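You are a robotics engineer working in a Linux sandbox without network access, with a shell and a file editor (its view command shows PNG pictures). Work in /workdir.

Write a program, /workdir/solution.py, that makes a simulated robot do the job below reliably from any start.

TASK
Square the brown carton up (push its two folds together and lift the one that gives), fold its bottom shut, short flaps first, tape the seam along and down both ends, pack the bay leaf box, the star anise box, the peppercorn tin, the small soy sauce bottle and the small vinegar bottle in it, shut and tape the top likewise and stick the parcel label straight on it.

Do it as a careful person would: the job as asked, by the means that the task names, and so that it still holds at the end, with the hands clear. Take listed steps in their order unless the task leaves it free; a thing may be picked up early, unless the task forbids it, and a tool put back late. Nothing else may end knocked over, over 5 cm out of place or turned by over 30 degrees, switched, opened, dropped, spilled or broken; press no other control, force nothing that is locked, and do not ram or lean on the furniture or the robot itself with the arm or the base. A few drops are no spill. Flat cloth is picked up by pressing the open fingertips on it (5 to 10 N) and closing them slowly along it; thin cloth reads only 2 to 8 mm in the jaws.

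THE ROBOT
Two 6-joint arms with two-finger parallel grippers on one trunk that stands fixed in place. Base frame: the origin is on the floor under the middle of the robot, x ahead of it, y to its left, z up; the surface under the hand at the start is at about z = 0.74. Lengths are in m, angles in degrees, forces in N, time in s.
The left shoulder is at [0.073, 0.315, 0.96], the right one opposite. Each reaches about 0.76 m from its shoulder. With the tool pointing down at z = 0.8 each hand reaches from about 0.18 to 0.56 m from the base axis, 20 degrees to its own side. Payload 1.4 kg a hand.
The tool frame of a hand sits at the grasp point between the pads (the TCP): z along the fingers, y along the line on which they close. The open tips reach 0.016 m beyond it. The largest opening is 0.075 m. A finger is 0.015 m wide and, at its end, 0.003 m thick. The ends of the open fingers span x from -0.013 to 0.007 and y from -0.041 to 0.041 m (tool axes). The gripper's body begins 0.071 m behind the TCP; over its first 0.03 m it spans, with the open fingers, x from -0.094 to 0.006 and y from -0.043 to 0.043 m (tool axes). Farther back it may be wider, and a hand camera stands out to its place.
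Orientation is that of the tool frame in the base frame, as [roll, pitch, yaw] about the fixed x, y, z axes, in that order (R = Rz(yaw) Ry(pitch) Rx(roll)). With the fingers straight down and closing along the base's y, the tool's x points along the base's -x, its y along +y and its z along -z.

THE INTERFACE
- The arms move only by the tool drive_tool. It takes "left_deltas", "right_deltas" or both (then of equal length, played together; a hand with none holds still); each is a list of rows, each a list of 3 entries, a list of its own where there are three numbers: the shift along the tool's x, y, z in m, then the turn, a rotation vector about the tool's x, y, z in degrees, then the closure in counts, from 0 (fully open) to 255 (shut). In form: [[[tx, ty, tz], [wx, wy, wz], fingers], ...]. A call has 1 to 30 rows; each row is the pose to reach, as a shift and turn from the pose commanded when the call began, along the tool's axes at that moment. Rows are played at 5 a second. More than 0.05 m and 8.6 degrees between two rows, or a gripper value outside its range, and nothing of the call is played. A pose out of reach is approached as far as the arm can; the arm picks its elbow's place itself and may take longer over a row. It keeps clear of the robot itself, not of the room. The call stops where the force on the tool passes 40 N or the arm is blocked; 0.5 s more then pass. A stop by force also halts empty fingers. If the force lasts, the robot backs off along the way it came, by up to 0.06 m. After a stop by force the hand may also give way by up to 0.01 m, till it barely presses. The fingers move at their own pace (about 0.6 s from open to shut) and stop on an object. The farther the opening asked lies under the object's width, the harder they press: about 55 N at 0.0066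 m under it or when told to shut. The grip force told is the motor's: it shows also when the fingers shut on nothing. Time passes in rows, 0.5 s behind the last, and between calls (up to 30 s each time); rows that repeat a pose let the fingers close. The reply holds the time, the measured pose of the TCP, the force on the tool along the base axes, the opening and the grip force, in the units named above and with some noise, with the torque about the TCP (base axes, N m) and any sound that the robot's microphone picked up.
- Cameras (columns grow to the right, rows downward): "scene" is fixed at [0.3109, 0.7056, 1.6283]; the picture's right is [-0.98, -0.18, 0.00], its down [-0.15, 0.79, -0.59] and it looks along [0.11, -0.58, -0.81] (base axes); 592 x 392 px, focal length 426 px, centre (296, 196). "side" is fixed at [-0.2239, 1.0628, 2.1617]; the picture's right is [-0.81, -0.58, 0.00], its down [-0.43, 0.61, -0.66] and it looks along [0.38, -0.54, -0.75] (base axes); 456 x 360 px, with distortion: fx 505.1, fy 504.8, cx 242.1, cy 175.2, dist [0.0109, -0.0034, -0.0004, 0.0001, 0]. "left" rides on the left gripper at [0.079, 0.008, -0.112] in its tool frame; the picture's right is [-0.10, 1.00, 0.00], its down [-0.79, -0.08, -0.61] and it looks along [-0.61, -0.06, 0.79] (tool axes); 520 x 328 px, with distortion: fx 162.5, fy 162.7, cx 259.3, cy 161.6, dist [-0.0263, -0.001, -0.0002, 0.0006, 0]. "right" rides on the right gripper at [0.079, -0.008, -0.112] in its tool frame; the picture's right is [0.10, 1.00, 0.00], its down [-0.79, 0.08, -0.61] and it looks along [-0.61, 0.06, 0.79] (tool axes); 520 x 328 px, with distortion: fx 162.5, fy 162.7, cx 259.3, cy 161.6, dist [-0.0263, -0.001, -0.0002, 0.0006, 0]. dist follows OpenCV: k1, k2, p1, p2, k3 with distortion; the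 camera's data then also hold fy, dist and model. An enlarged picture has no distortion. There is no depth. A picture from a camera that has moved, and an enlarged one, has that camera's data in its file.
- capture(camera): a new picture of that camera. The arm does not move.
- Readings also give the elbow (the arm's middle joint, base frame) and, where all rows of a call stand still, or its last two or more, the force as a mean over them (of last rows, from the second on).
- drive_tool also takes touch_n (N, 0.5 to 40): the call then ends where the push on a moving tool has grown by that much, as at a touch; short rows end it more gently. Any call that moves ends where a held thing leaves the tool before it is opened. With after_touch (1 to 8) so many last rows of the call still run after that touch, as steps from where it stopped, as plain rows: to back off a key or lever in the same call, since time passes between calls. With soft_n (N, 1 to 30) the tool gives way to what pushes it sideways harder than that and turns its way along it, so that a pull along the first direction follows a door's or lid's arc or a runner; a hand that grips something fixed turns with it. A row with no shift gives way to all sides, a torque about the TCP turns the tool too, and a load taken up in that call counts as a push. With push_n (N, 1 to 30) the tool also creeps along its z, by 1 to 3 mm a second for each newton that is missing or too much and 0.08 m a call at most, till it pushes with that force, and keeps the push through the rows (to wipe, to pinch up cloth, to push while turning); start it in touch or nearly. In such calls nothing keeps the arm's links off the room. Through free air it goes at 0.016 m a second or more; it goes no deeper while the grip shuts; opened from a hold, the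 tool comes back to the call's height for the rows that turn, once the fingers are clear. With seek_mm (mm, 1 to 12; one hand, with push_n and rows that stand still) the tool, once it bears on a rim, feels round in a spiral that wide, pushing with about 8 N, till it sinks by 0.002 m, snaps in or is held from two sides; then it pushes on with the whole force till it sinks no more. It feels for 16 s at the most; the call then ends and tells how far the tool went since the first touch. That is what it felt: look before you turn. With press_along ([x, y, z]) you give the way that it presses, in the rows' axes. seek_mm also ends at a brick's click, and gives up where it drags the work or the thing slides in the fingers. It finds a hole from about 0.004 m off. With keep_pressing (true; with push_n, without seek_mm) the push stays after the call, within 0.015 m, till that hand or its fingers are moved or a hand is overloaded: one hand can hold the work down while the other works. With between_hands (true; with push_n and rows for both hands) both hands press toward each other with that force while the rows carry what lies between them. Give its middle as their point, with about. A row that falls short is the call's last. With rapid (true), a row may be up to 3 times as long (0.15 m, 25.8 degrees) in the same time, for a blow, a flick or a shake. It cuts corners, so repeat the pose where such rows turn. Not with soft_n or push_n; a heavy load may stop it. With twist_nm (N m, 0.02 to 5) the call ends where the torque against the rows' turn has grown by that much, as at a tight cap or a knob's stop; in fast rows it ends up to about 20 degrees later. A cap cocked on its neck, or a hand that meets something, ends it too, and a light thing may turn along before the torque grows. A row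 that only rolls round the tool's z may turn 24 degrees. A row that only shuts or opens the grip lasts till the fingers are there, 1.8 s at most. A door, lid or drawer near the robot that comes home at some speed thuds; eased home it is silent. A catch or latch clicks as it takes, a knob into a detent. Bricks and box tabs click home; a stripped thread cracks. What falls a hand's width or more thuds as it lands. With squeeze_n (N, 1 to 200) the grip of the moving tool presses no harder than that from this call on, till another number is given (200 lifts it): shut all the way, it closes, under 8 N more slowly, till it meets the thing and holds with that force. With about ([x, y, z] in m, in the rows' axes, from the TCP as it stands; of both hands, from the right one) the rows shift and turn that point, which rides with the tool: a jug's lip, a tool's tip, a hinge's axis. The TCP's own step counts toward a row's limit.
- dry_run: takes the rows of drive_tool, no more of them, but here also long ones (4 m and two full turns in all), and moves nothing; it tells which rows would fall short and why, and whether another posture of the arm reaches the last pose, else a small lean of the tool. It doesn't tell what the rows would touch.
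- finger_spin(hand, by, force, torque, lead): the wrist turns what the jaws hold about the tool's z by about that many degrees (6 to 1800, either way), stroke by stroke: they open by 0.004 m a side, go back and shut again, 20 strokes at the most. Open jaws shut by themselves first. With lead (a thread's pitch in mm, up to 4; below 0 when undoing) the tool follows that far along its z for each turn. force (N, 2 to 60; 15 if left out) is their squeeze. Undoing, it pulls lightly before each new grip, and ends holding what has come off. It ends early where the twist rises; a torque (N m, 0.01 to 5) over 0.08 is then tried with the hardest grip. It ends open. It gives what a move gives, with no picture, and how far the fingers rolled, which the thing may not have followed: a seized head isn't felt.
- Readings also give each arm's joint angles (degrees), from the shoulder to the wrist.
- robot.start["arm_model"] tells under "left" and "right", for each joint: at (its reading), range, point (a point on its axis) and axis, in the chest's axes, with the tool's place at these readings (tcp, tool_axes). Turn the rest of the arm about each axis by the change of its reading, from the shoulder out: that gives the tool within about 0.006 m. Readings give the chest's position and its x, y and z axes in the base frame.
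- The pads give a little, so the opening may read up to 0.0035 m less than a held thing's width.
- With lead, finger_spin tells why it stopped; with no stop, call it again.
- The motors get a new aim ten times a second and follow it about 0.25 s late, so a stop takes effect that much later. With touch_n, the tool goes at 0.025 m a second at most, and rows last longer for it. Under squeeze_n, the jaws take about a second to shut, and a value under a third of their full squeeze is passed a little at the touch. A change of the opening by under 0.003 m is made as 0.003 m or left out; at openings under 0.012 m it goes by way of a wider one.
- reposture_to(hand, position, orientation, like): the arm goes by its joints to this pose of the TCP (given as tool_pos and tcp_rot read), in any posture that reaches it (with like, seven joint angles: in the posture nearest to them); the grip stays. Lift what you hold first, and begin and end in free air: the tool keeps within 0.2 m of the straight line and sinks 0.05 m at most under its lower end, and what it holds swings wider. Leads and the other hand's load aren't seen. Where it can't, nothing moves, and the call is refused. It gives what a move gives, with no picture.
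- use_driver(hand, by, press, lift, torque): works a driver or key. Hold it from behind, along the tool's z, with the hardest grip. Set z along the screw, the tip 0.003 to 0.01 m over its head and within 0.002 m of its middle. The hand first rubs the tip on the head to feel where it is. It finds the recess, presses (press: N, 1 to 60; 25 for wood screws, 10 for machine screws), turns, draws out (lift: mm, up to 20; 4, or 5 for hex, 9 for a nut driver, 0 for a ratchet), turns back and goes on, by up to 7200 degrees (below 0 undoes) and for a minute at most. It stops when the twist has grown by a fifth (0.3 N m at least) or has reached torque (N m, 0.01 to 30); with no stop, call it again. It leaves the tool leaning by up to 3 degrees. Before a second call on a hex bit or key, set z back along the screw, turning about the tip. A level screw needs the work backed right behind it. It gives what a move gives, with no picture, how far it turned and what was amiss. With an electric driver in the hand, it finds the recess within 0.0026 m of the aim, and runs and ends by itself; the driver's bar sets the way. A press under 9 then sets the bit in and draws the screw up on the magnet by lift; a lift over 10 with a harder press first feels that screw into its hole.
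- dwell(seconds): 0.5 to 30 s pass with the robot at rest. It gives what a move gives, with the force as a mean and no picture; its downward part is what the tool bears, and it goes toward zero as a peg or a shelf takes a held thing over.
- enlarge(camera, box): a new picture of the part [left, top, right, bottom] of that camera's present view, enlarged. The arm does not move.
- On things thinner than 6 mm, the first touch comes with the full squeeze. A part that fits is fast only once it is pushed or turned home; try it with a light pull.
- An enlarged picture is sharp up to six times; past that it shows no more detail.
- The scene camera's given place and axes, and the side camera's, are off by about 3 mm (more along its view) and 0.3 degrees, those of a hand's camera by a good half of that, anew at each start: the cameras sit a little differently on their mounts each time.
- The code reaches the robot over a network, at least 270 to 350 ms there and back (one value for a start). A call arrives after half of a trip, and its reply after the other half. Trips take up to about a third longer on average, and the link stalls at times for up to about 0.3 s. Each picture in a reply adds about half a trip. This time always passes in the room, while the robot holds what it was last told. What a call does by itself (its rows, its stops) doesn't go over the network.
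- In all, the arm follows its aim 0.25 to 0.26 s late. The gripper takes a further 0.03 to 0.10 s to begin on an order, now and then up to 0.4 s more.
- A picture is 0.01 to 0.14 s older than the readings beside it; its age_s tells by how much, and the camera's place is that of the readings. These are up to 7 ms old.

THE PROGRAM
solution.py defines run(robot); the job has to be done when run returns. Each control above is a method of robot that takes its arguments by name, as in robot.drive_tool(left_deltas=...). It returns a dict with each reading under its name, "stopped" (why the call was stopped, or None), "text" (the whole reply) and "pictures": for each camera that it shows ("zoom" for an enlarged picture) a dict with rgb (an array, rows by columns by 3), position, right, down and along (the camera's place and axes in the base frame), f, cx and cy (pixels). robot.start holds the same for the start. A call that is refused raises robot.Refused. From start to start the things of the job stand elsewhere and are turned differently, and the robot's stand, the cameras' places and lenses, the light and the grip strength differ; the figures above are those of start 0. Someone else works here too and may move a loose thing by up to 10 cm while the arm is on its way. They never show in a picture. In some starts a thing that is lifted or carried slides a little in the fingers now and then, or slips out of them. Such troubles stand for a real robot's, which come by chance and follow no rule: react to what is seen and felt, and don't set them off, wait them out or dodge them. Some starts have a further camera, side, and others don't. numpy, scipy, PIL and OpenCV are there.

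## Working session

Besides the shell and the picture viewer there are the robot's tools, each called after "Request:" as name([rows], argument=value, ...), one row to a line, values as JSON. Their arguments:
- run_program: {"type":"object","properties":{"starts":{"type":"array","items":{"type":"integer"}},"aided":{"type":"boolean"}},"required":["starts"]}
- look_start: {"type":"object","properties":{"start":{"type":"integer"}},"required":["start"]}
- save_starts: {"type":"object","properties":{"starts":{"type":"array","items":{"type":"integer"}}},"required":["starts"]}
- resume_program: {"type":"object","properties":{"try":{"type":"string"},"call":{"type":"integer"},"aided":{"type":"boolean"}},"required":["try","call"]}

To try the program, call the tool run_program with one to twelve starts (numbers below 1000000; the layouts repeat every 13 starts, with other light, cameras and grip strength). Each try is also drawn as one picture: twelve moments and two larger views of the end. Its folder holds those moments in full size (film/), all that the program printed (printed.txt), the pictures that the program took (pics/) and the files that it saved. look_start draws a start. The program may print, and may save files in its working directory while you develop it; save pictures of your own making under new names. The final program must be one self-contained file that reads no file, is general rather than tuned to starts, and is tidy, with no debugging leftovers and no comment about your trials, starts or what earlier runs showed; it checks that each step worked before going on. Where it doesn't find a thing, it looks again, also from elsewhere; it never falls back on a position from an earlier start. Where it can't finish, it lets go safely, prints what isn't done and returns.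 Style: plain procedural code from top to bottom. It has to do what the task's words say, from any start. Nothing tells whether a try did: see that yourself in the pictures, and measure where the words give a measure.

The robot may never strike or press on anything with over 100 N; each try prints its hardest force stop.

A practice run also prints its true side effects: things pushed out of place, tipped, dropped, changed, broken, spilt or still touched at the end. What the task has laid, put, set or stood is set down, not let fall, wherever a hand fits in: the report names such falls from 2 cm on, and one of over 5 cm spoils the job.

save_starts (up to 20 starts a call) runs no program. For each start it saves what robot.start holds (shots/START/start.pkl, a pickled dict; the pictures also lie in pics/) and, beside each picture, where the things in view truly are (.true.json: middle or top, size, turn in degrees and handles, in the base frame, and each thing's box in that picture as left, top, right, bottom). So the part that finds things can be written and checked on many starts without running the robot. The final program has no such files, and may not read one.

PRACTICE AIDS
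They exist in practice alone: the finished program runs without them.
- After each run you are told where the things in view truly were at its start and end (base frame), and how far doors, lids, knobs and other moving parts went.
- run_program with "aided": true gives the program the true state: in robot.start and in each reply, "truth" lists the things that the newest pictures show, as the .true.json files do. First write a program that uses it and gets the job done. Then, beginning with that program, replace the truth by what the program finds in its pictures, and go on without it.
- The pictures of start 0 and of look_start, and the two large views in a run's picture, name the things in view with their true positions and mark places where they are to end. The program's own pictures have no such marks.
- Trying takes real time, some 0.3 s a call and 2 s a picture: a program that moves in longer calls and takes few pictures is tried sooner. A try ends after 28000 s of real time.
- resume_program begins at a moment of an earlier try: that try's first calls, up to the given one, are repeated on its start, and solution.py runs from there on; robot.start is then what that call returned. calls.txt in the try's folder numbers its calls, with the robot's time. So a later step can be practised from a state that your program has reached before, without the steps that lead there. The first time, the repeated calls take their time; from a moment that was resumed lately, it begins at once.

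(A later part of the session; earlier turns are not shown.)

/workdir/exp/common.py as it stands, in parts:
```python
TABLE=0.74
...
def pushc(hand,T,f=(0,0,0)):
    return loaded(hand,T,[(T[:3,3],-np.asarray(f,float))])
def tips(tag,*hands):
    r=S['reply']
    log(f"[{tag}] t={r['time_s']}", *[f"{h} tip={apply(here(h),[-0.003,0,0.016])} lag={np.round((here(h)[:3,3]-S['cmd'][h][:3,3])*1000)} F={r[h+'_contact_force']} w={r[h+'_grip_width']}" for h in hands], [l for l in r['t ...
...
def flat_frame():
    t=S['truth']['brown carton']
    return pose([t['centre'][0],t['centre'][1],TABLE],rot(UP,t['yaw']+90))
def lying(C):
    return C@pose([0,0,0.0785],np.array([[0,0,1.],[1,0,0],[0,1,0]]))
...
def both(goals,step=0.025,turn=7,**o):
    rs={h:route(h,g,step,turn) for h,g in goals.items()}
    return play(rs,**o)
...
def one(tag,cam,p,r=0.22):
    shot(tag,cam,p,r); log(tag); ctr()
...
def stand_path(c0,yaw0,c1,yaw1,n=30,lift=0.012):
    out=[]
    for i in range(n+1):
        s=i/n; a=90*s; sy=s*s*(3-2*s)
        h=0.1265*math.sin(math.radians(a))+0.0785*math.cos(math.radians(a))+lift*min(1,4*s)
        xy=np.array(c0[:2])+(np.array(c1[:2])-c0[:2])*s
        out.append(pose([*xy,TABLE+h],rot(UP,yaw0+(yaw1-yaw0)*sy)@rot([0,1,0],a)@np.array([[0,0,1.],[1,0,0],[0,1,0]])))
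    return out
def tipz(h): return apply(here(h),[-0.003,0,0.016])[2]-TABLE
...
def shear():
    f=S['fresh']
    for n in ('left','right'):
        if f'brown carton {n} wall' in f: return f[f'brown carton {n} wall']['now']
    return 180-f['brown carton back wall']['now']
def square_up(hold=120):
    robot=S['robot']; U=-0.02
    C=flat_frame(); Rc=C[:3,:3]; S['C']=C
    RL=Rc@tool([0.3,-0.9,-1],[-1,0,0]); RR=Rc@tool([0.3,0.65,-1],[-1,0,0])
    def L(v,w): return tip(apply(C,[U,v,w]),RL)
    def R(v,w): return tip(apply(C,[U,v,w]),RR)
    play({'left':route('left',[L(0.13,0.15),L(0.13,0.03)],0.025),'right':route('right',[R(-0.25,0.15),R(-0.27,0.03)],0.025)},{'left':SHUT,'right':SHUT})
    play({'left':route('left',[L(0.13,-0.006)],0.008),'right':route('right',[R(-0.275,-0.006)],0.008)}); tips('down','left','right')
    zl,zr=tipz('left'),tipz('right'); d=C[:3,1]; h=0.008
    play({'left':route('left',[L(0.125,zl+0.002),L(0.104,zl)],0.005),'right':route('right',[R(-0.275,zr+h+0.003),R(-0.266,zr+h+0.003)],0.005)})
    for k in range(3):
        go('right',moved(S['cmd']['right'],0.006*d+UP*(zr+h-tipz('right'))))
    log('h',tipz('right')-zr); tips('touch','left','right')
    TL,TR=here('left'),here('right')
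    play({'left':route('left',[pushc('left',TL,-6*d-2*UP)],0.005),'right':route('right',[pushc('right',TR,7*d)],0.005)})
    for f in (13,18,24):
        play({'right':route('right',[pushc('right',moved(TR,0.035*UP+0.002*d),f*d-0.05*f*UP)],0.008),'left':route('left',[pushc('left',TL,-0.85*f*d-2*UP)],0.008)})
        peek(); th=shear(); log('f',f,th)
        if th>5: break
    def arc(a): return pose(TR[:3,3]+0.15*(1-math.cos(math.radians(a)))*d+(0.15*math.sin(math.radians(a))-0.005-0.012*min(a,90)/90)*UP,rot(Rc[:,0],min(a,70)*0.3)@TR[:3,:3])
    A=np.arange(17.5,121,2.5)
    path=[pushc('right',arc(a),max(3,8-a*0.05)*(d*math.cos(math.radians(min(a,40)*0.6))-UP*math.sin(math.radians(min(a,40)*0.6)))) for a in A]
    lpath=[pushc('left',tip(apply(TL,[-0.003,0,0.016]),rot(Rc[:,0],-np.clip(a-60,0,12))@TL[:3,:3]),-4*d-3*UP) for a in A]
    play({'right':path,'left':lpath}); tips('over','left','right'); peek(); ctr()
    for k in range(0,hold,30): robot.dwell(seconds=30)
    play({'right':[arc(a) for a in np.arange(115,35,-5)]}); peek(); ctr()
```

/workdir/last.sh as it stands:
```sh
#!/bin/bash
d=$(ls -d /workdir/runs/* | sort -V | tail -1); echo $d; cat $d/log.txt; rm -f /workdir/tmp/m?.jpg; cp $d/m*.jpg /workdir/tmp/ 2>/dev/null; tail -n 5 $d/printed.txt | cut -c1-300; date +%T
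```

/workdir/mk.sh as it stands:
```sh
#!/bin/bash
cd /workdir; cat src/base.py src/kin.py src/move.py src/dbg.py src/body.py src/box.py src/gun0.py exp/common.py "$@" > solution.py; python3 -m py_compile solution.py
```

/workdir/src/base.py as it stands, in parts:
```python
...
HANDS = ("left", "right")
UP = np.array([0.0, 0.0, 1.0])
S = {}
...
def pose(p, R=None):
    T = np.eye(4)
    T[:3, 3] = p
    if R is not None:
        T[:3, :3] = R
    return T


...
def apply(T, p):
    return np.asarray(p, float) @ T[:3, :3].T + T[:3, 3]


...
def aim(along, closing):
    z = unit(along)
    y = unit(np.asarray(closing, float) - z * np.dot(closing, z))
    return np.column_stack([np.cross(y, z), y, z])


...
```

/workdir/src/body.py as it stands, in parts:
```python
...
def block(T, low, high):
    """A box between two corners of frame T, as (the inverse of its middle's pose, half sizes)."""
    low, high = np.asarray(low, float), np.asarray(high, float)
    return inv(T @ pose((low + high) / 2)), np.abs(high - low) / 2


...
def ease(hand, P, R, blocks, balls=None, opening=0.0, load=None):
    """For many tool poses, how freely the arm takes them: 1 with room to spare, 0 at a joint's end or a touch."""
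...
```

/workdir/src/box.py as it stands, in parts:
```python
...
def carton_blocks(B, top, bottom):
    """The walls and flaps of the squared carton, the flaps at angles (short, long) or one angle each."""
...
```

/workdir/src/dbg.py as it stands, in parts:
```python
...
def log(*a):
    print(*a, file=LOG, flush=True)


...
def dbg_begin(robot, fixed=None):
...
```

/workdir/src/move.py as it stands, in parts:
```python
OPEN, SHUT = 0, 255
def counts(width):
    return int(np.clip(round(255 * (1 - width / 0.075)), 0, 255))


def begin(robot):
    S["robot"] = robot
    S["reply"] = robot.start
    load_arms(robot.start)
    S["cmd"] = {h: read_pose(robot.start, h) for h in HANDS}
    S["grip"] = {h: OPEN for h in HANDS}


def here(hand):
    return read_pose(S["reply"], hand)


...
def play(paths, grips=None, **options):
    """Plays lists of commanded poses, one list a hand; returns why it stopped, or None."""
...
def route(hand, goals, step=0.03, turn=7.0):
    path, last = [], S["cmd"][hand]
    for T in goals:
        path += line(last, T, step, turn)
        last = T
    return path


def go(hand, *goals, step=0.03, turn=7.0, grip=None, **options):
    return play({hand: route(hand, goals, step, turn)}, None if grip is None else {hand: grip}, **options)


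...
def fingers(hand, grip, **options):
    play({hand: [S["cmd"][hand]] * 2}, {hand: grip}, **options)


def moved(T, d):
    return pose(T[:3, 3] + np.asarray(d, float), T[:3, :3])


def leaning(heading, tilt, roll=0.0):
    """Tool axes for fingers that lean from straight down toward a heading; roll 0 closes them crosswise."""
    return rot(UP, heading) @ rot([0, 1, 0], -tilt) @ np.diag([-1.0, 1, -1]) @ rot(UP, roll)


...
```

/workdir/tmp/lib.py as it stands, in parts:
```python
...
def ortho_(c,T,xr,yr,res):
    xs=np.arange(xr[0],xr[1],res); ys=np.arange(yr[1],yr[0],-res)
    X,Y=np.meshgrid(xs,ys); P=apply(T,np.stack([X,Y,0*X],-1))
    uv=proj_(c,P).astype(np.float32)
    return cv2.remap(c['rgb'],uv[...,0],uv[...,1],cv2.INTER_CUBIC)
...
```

```bash
cd /workdir; ls runs/027_start0/pics | head -20; python3 - <<'EOF'
import cv2,glob,numpy as np
fs=sorted(glob.glob('/workdir/runs/027_start0/pics/*zoom*.png'))[:3]+sorted(glob.glob('/workdir/runs/028_start0/pics/*zoom*.png'))[1:4]
print(fs)
ims=[cv2.resize(cv2.convertScaleAbs(cv2.imread(f),alpha=1.3),(592,392)) for f in fs]
cv2.imwrite('/workdir/tmp/a.jpg',np.vstack([np.hstack(ims[:3]),np.hstack(ims[3:])]))
EOF
```

```text
064_zoom.json
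064_zoom.png
067_zoom.json
067_zoom.png
069_zoom.json
069_zoom.png
071_zoom.json
071_zoom.png
073_zoom.json
073_zoom.png
076_zoom.json
076_zoom.png
078_zoom.json
078_zoom.png
080_zoom.json
080_zoom.png
082_zoom.json
082_zoom.png
['/workdir/runs/027_start0/pics/064_zoom.png', '/workdir/runs/027_start0/pics/067_zoom.png', '/workdir/runs/027_start0/pics/069_zoom.png', '/workdir/runs/028_start0/pics/067_zoom.png', '/workdir/runs/028_start0/pics/069_zoom.png', '/workdir/runs/028_start0/pics/071_zoom.png']
```

View /workdir/tmp/a.jpg

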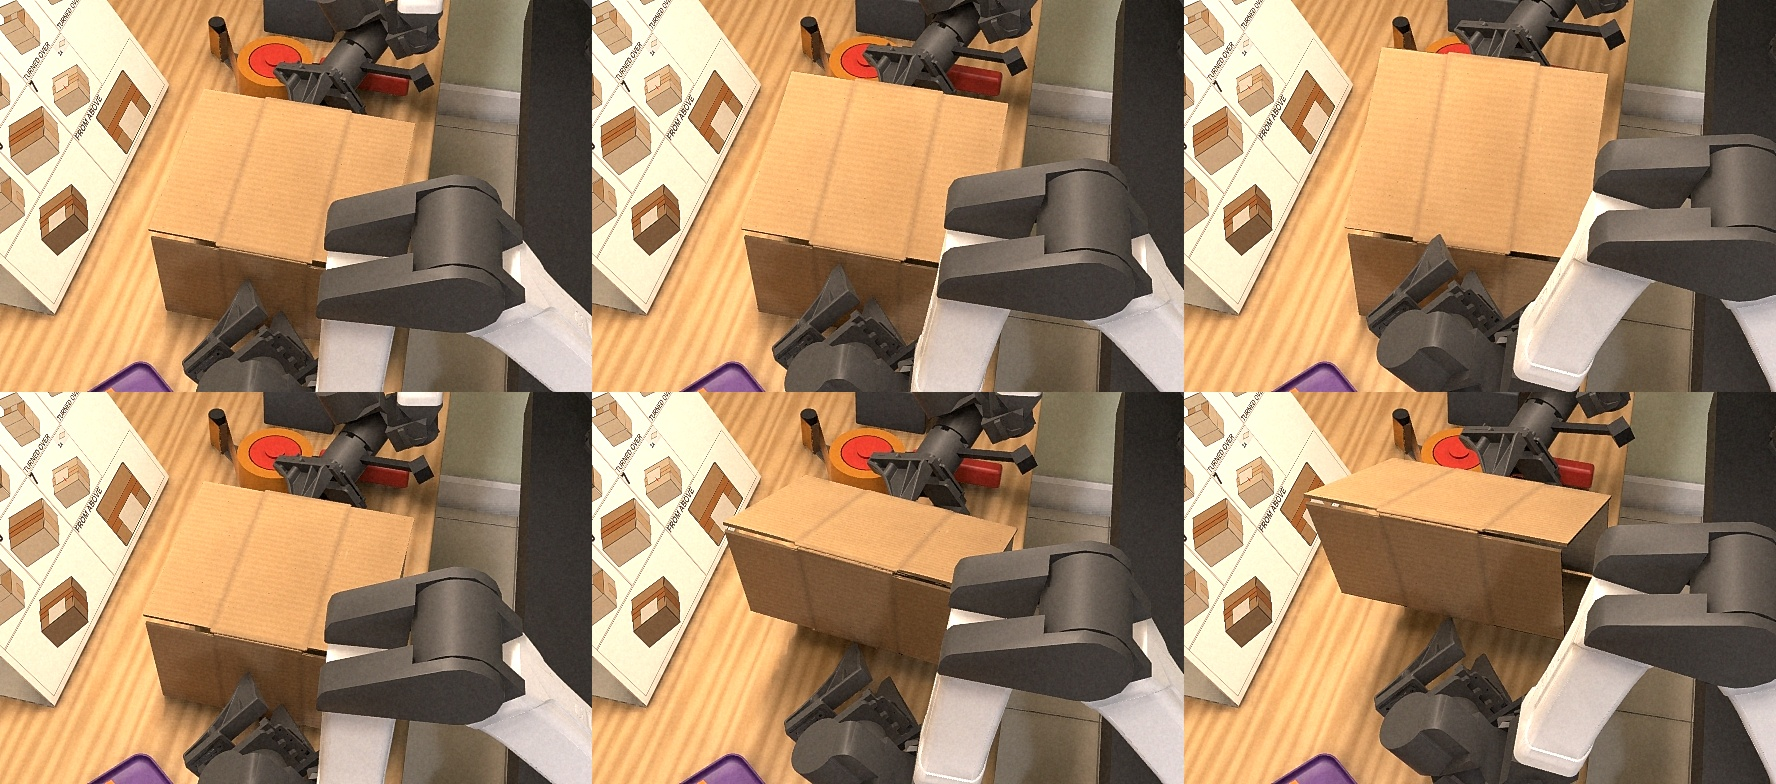

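```bash
cd /workdir; cat >> exp/common.py <<'EOF'
def roof_grip(eps,beta,flip,along=0.0,deep=0.012):
    """tool pose in the box frame for a grip on the back bottom flap; flap bent out by eps"""
    c,s=math.cos(math.radians(eps)),math.sin(math.radians(eps))
    e=np.array([0,-s,c]); v=np.array([1.,0,0]); n=np.cross(e,v)
    z=math.cos(math.radians(beta))*e+math.sin(math.radians(beta))*v
    return pose([along,0.0768,-0.1265+deep],aim(z,flip*n))
EOF
cat > tmp/t7.py <<'EOF'
exec(open('/workdir/tmp/lib.py').read())
bl=[block(np.eye(4),[0.22,-1,0.6],[1.2,1,TABLE])]
def sc(h,Ts,bl,op=0.0):
    P=np.array([T[:3,3] for T in Ts]); R=np.array([T[:3,:3] for T in Ts])
    return ease(h,P,R,bl,opening=op)
for c0 in ((0.39,0.0),(0.42,0.03),(0.45,0.0),(0.40,0.18),(0.45,0.1),(0.5,0.0),(0.5,0.18)):
  B=stand_path(c0,0,c0,0)[0]; res=[]
  cb=carton_blocks(B,(0,0),(0,0))
  for h in HANDS:
   for eps in (10,20,30,40):
    for beta in range(-70,71,10):
     for flip in (1,-1):
      for along in (-0.04,0,0.04):
        G=roof_grip(eps,beta,flip,along)
        s0=sc(h,[B@pose([0,0,-d])@G for d in (0.05,0.025,0)],bl+cb,0.07).min()
        if s0<0.2: continue
        best=max((sc(h,[Bp@roof_grip(e,beta,flip,along) for Bp,e in zip(stand_path(c0,0,(0.42,0.0),y,12),np.interp(range(13),[0,2,12],[eps,eps,0]))],bl).min(),y) for y in (0,))
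        res.append((round(min(s0,best[0]),2),round(s0,2),h,eps,beta,flip,along,best[1]))
  res.sort(reverse=True); print(c0,*res[:3],sep='\n   ')
EOF
python3 tmp/t7.py | sed 's/np.float64//g; s/np.float32//g'
```

```text
(0.39, 0.0)
(0.42, 0.03)
   ((0.37), (0.37), 'right', 40, 40, -1, -0.04, 0)
   ((0.37), (0.37), 'left', 40, -40, 1, 0.04, 0)
   ((0.36), (0.36), 'right', 40, 60, -1, 0, 0)
(0.45, 0.0)
   ((0.68), (0.68), 'right', 40, 50, -1, 0, 0)
   ((0.68), (0.68), 'left', 40, -50, 1, 0, 0)
   ((0.67), (1.0), 'right', 40, 40, -1, -0.04, 0)
(0.4, 0.18)
   ((0.25), (0.25), 'left', 40, -40, -1, 0.04, 0)
   ((-2.27), (0.22), 'left', 40, 30, 1, 0.04, 0)
   ((-2.29), (0.22), 'left', 40, 30, 1, 0, 0)
(0.45, 0.1)
   ((1.0), (1.0), 'right', 40, 60, -1, -0.04, 0)
   ((1.0), (1.0), 'right', 40, 50, -1, -0.04, 0)
   ((0.79), (0.79), 'right', 30, 60, -1, -0.04, 0)
(0.5, 0.0)
   ((1.0), (1.0), 'right', 40, 50, -1, -0.04, 0)
   ((1.0), (1.0), 'left', 40, -50, 1, 0.04, 0)
   ((0.99), (0.99), 'right', 40, 60, -1, -0.04, 0)
(0.5, 0.18)
   ((1.0), (1.0), 'right', 40, 60, -1, -0.04, 0)
   ((1.0), (1.0), 'right', 40, 50, -1, -0.04, 0)
   ((1.0), (1.0), 'right', 30, 60, -1, -0.04, 0)
```

```bash
cd /workdir; cat > tmp/t7.py <<'EOF'
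exec(open('/workdir/tmp/lib.py').read())
bl=[block(np.eye(4),[0.22,-1,0.6],[1.2,1,TABLE])]
def sc(h,Ts,bl,op=0.0):
    P=np.array([T[:3,3] for T in Ts]); R=np.array([T[:3,:3] for T in Ts])
    return ease(h,P,R,bl,opening=op)
for c0 in ((0.42,-0.03),(0.42,0.05),(0.45,-0.03),(0.45,0.05)):
 for yaw in (0,15,30,45):
  B=stand_path(c0,yaw,c0,yaw)[0]; res=[]
  cb=carton_blocks(B,(0,0),(0,0))
  for h in ('right',):
   for eps in (10,20,30):
    best=(-9,)
    for beta in range(-20,71,10):
     for flip in (1,-1):
      for along in (-0.04,0):
        G=roof_grip(eps,beta,flip,along)
        s0=sc(h,[B@pose([0,0,-d])@G for d in (0.05,0.025,0)],bl+cb,0.05).min()
        if s0<0.2: continue
        s1=[sc(h,[Bp@roof_grip(e,beta,flip,along) for Bp,e in zip(stand_path(c0,yaw,(0.42,0.0),y,12),np.interp(range(13),[0,2,12],[eps,eps,0]))],bl).min() for y in (0,60,90)]
        best=max(best,(round(float(min(s0,s1[0])),2),round(float(s0),2),beta,flip,along,np.round(s1,1).tolist()))
    res.append((eps,best))
  print(c0,yaw,*res)
EOF
python3 tmp/t7.py | sed 's/np.float64//g; s/np.float32//g'
```

```text
(0.42, -0.03) 0 (10, (-9,)) (20, (-9,)) (30, (-1.41, 0.23, -10, -1, 0, [-1.4, -1.2, -1.2]))
(0.42, -0.03) 15 (10, (-9,)) (20, (-9,)) (30, (-1.46, 0.37, -10, -1, -0.04, [-1.5, -1.2, -1.2]))
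(0.42, -0.03) 30 (10, (-9,)) (20, (0.27, 0.27, 30, 1, -0.04, [0.6, -1.8, -2.3])) (30, (0.52, 0.52, 30, 1, -0.04, [0.6, -1.8, -2.3]))
(0.42, -0.03) 45 (10, (0.24, 0.59, 20, 1, -0.04, [0.2, -1.5, -1.8])) (20, (0.27, 0.27, 30, 1, -0.04, [0.6, -1.8, -2.3])) (30, (0.52, 0.52, 30, 1, -0.04, [0.6, -1.8, -2.3]))
(0.42, 0.05) 0 (10, (-9,)) (20, (-9,)) (30, (-9,))
(0.42, 0.05) 15 (10, (-9,)) (20, (0.1, 0.42, 30, 1, 0, [0.1, -1.8, -2.3])) (30, (0.42, 0.42, 40, -1, -0.04, [0.7, -2.4, -3.1]))
(0.42, 0.05) 30 (10, (0.31, 0.31, 70, -1, -0.04, [0.5, -4.3, -5.0])) (20, (0.7, 0.7, 60, -1, -0.04, [1.0, -3.5, -4.3])) (30, (1.0, 1.0, 60, -1, -0.04, [1.0, -3.5, -4.3]))
(0.42, 0.05) 45 (10, (0.67, 0.73, 40, -1, -0.04, [0.7, -2.4, -3.1])) (20, (0.27, 0.27, 30, 1, -0.04, [0.5, -1.8, -2.3])) (30, (0.52, 0.52, 30, 1, -0.04, [0.5, -1.8, -2.3]))
(0.45, -0.03) 0 (10, (-9,)) (20, (-0.3, 0.38, 20, 1, 0, [-0.3, -1.5, -1.9])) (30, (0.47, 0.47, 50, -1, 0, [0.9, -2.7, -3.7]))
(0.45, -0.03) 15 (10, (-9,)) (20, (0.34, 0.34, 70, -1, -0.04, [1.0, -4.4, -5.0])) (30, (0.63, 0.63, 70, -1, -0.04, [1.0, -4.4, -5.0]))
(0.45, -0.03) 30 (10, (-9,)) (20, (0.37, 0.37, 50, -1, 0, [1.0, -2.7, -3.7])) (30, (0.52, 0.52, 50, -1, 0, [0.9, -2.8, -3.8]))
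(0.45, -0.03) 45 (10, (0.24, 0.59, 20, 1, -0.04, [0.2, -1.5, -1.8])) (20, (0.27, 0.27, 30, 1, -0.04, [0.6, -1.8, -2.3])) (30, (0.52, 0.52, 30, 1, -0.04, [0.6, -1.8, -2.3]))
(0.45, 0.05) 0 (10, (-9,)) (20, (0.18, 0.27, 30, 1, -0.04, [0.2, -1.8, -2.3])) (30, (0.84, 0.84, 50, -1, -0.04, [1.0, -2.9, -3.7]))
(0.45, 0.05) 15 (10, (-9,)) (20, (0.45, 0.45, 50, -1, 0, [0.9, -2.7, -3.7])) (30, (0.67, 0.69, 40, -1, -0.04, [0.7, -2.4, -3.1]))
(0.45, 0.05) 30 (10, (0.34, 0.34, 60, -1, -0.04, [0.8, -3.5, -4.4])) (20, (0.99, 0.99, 60, -1, -0.04, [1.0, -3.5, -4.3])) (30, (1.0, 1.0, 50, -1, -0.04, [1.0, -2.9, -3.7]))
(0.45, 0.05) 45 (10, (0.58, 0.58, 40, -1, -0.04, [0.7, -2.4, -3.1])) (20, (0.27, 0.27, 30, 1, -0.04, [0.5, -1.8, -2.3])) (30, (0.52, 0.52, 30, 1, -0.04, [0.5, -1.8, -2.3]))
```

```bash
cd /workdir; python3 - <<'EOF'
s=open('exp/common.py').read()
s=s.replace("def square_up(hold=120):","def square_up(hold=120,goal=0.45):")
s=s.replace("""    TL,TR=here('left'),here('right')
    play({'left':route('left',[pushc('left',TL,-6*d-2*UP)]""","""    sh=np.array([max(0,goal-C[0,3]),0,0])
    if sh[0]>0.005:
        play({h:route(h,[moved(S['cmd'][h],sh)],0.005) for h in HANDS})
        go('right',moved(S['cmd']['right'],UP*(zr+h-tipz('right')))); log('h',tipz('right')-zr)
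    TL,TR=here('left'),here('right')
    play({'left':route('left',[pushc('left',TL,-6*d-2*UP)]""")
s=s.replace("A=np.arange(17.5,121,2.5)","A=np.arange(17.5,124,2.5)")
open('exp/common.py','w').write(s)
EOF
cat > exp/t4.py <<'EOF'

def run(robot):
    begin(robot); dbg_begin(robot)
    square_up(120)
    C=flat_frame(); th=shear(); c=apply(C,[0,0,0.0785])
    B=lying(C)@pose([-0.15*math.cos(math.radians(th)),-0.15*(1-math.sin(math.radians(th))),0])
    G=lambda e: roof_grip(e,50,-1,-0.04)
    pre=B@pose([0,0,-0.055])@G(32)
    both({'left':[moved(S['cmd']['left'],[0,0.04,0.1]),pose([0.3,0.4,0.98],leaning(0,10))],'right':[moved(S['cmd']['right'],[-0.03,-0.05,0.04]),moved(pre,[0,-0.16,0.0]),pre]},grips={'right':counts(0.055)})
    one('before','scene',c)
    go('right',B@G(32),step=0.008); one('at','scene',c)
    fingers('right',SHUT,squeeze_n=20); tips('shut','right'); one('shut','scene',c)
    path=stand_path(B[:2,3],S['truth']['brown carton']['yaw']+90,(0.42,0.02),0,24)
    es=np.interp(range(25),[0,8,24],[32,10,0])
    for k in range(0,24,6):
        play({'right':[path[i]@G(es[i]) for i in range(k+1,k+7)]}); tips(f'k{k}','right'); one(f'k{k}','scene',c+[0,0,0.05])
    go('right',moved(S['cmd']['right'],-0.014*UP),step=0.004); one('down','scene',c+[0,0,0.05])
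    fingers('right',counts(0.03)); go('right',moved(S['cmd']['right'],0.05*UP)); one('free','scene',c+[0,0,0.05])
EOF
./mk.sh exp/t4.py
```

```text
(no output)
```

Request:
run_program(starts=[13], aided=true)

```text
start 13: the program ran to its end; ended at 190 s after 41 calls; force stops 0; side effects: none; picture: runs/032_start13/film.png
truly, at the start (base frame, m): brown carton middle [0.419, 0.047, 0.742], turned -91.0 degrees; bay leaf box middle [0.67, 0.404, 0.76], turned 139.0 degrees; brown carton inside top [0.375, 0.048, 0.818], turned -91.0 degrees; star anise box middle [0.585, 0.306, 0.764], turned 139.0 degrees; peppercorn tin middle [0.497, 0.33, 0.772], turned 139.0 degrees; small soy sauce bottle middle [0.633, 0.49, 0.784], turned 139.0 degrees; small vinegar bottle middle [0.564, 0.411, 0.784], turned 139.0 degrees; parcel label middle [0.461, -0.459, 0.815], turned -94.0 degrees; brown carton back bottom flap middle [0.327, -0.1, 0.751], turned to 0.0 degrees (shut 90.0, open 0.0); brown carton front bottom flap middle [0.331, 0.049, 0.742], turned to 0.0 degrees (shut 90.0, open 0.0); brown carton left bottom flap middle [0.335, 0.084, 0.748], turned to 0.0 degrees (shut 90.0, open 0.0); brown carton back wall middle [0.416, -0.103, 0.751], turned to 178.0 degrees (shut 90.0, open 0.0); brown carton left wall middle [0.42, 0.082, 0.748], turned to 2.0 degrees (shut 90.0, open 0.0); brown carton back top flap middle [0.504, -0.105, 0.751], turned to 0.0 degrees (shut 90.0, open 0.0); brown carton front top flap middle [0.508, 0.045, 0.742], turned to 0.0 degrees (shut 90.0, open 0.0); brown carton left top flap middle [0.505, 0.08, 0.748], turned to 0.0 degrees (shut 90.0, open 0.0)
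truly, at the end (base frame, m): brown carton middle [0.474, 0.084, 0.742], turned -92.0 degrees; bay leaf box middle [0.67, 0.404, 0.76], turned 139.0 degrees; brown carton inside top [0.429, 0.085, 0.818], turned -92.0 degrees; star anise box middle [0.585, 0.306, 0.764], turned 139.0 degrees; peppercorn tin middle [0.497, 0.33, 0.772], turned 139.0 degrees; small soy sauce bottle middle [0.633, 0.49, 0.784], turned 139.0 degrees; small vinegar bottle middle [0.564, 0.411, 0.784], turned 139.0 degrees; parcel label middle [0.461, -0.459, 0.815], turned -94.0 degrees; brown carton back wall middle [0.474, 0.087, 0.895], turned to 89.0 degrees (shut 90.0, open 0.0); brown carton back top flap middle [0.563, 0.084, 0.895], turned to 0.0 degrees (shut 90.0, open 0.0); brown carton back bottom flap middle [0.385, 0.09, 0.895], turned to 0.0 degrees (shut 90.0, open 0.0); brown carton right wall middle [0.47, -0.026, 0.819], turned to 91.0 degrees (shut 90.0, open 0.0); brown carton right top flap middle [0.555, -0.029, 0.819], turned to 0.0 degrees (shut 90.0, open 0.0); brown carton right bottom flap middle [0.385, -0.023, 0.819], turned to 1.4 degrees (shut 90.0, open 0.0); brown carton left bottom flap middle [0.393, 0.2, 0.819], turned to -0.0 degrees (shut 90.0, open 0.0); brown carton left wall middle [0.478, 0.197, 0.819], turned to 91.0 degrees (shut 90.0, open 0.0)
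truly, parts that move: brown carton back bottom flap turns from 90 (shut) to 0 (open) degrees: 0 at the start, 0 to 0 on the way, 0 at the end; brown carton front bottom flap turns from 90 (shut) to 0 (open) degrees: 0 at the start, 0 to 0.1 on the way, 0.1 at the end; brown carton left bottom flap turns from 90 (shut) to 0 (open) degrees: 0 at the start, 0 to 0 on the way, -0 at the end; brown carton back wall turns from 90 (shut) to 0 (open) degrees: 178 at the start, 45 to 178 on the way, 89 at the end; brown carton left wall turns from 90 (shut) to 0 (open) degrees: 2 at the start, 2 to 135 on the way, 91 at the end; brown carton back top flap turns from 90 (shut) to 0 (open) degrees: 0 at the start, 0 to 0 on the way, 0 at the end; brown carton front top flap turns from 90 (shut) to 0 (open) degrees: 0 at the start, 0 to 0.2 on the way, 0.2 at the end; brown carton left top flap turns from 90 (shut) to 0 (open) degrees: 0 at the start, 0 to 1.2 on the way, 1.2 at the end
```

```bash
cd /workdir; ./last.sh
```

```text
/workdir/runs/032_start13
[down] t=6.7 left tip=[0.4016 0.1777 0.7487] lag=[ 0.  1. 15.] F=[-5.3, 4.3, 11.1] w=0.0 right tip=[ 0.396  -0.2275  0.7421] lag=[2. 0. 8.] F=[-1.9, -0.3, 4.7] w=0.0 
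h 0.006873537702764332
[touch] t=12.3 left tip=[0.4041 0.1566 0.751 ] lag=[3. 5. 2.] F=[0.7, 5.1, 3.1] w=0.0 right tip=[ 0.3936 -0.2135  0.749 ] lag=[ -1. -12.  -5.] F=[1.4, -5.6, -0.4] w=0.0 
h 0.01058568886979816
f 13 2.0
f 18 18.1
[over] t=32.8 left tip=[0.4076 0.1593 0.7489] lag=[5. 8. 5.] F=[1.0, 4.2, 4.0] w=0.0 right tip=[0.4249 0.0222 0.8701] lag=[-1. -5.  5.] F=[-3.5, -4.4, 3.1] w=0.0 
   truth c=[0.44, 0.033, 0.75] yaw=-84.0 tilt=4 z=[0.74, 0.76] lw=134 rw=134 lbf=0 rbf=-0 ltf=1 bw=46 rtf=-0 bbf=0
   truth c=[0.441, 0.033, 0.742] yaw=-84.0 tilt=0 z=[0.74, 0.743] lw=90 lbf=-0 rbf=0 ltf=1 Fbf=0 Ftf=0 bw=90
!! stopped None ['right hand out of reach, approached as far as the arm can: row 22 (row 22: joint 3 at its end (1 is at the shoulder); short by 0.009 m and 8.0 degrees)']
before
   truth c=[0.441, 0.033, 0.742] yaw=-84.0 tilt=0 z=[0.74, 0.743] rbf=0 rw=90 bbf=0 Fbf=0 bw=90 rtf=0 lbf=-0
!! stopped None ['right hand out of reach, approached as far as the arm can: row 2 (row 2: joint 3 at its end (1 is at the shoulder); short by 0.009 m and 1.0 degrees)']
at
   truth c=[0.441, 0.033, 0.742] yaw=-84.0 tilt=0 z=[0.74, 0.743] rbf=0 rw=90 bbf=0 bw=90 Fbf=0 rtf=0 lbf=-0
[shut] t=173.1 right tip=[ 0.3009 -0.1687  0.894 ] lag=[2. 1. 1.] F=[1.1, -0.4, 0.3] w=0.0 
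shut
   truth c=[0.441, 0.033, 0.742] yaw=-84.0 tilt=0 z=[0.74, 0.743] rbf=0 rw=90 bbf=0 bw=90 Fbf=0 rtf=0 lbf=-0
[k0] t=176.2 right tip=[ 0.3683 -0.0006  0.9778] lag=[ 0.  1. -5.] F=[2.3, 2.2, -1.6] w=0.0 
k0
   truth c=[0.474, 0.084, 0.742] yaw=-92.0 tilt=0 z=[0.74, 0.743] bbf=0 rbf=1 bw=89 rw=91 btf=0 rtf=0 Fbf=0 lbf=-0
[k6] t=178.7 right tip=[0.4084 0.0006 1.0269] lag=[-2.  1.  1.] F=[-3.9, -1.0, -1.5] w=0.0 
k6
   truth c=[0.474, 0.084, 0.742] yaw=-92.0 tilt=0 z=[0.74, 0.743] bbf=0 bw=89 rbf=1 rw=91 btf=0 rtf=0 lbf=-0 Fbf=0
[k12] t=181.2 right tip=[ 0.454  -0.0011  1.0284] lag=[-2.  1.  2.] F=[-5.5, -3.0, -3.7] w=0.0 
k12
   truth c=[0.474, 0.084, 0.742] yaw=-92.0 tilt=0 z=[0.74, 0.743] bw=89 bbf=0 btf=0 rw=91 rbf=1 rtf=0 lbf=-0 lw=91
[k18] t=183.7 right tip=[ 0.4967 -0.0036  0.9891] lag=[-0.  2.  4.] F=[-8.2, -2.4, -3.5] w=0.0 
k18
   truth c=[0.474, 0.084, 0.742] yaw=-92.0 tilt=0 z=[0.74, 0.743] bw=89 btf=0 rw=91 rtf=0 bbf=0 rbf=1 lbf=-0 Ftf=0
down
   truth c=[0.474, 0.084, 0.742] yaw=-92.0 tilt=0 z=[0.74, 0.743] bw=89 btf=0 rw=91 rtf=0 bbf=0 rbf=1 Ftf=0 lbf=-0
free
   truth c=[0.474, 0.084, 0.742] yaw=-92.0 tilt=0 z=[0.74, 0.743] bw=89 btf=0 bbf=0 rw=91 rtf=0 rbf=1 lbf=-0 lw=91
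13:35:23
```

```bash
cd /workdir; ls; cat mk.sh last.sh
```

```text
__pycache__
exp
last.sh
mk.sh
pics
runs
shots
solution.py
src
start0
tmp
#!/bin/bash
cd /workdir; cat src/base.py src/kin.py src/move.py src/dbg.py src/body.py src/box.py src/gun0.py exp/common.py "$@" > solution.py; python3 -m py_compile solution.py
#!/bin/bash
d=$(ls -d /workdir/runs/* | sort -V | tail -1); echo $d; cat $d/log.txt; rm -f /workdir/tmp/m?.jpg; cp $d/m*.jpg /workdir/tmp/ 2>/dev/null; tail -n 5 $d/printed.txt | cut -c1-300; date +%T
```

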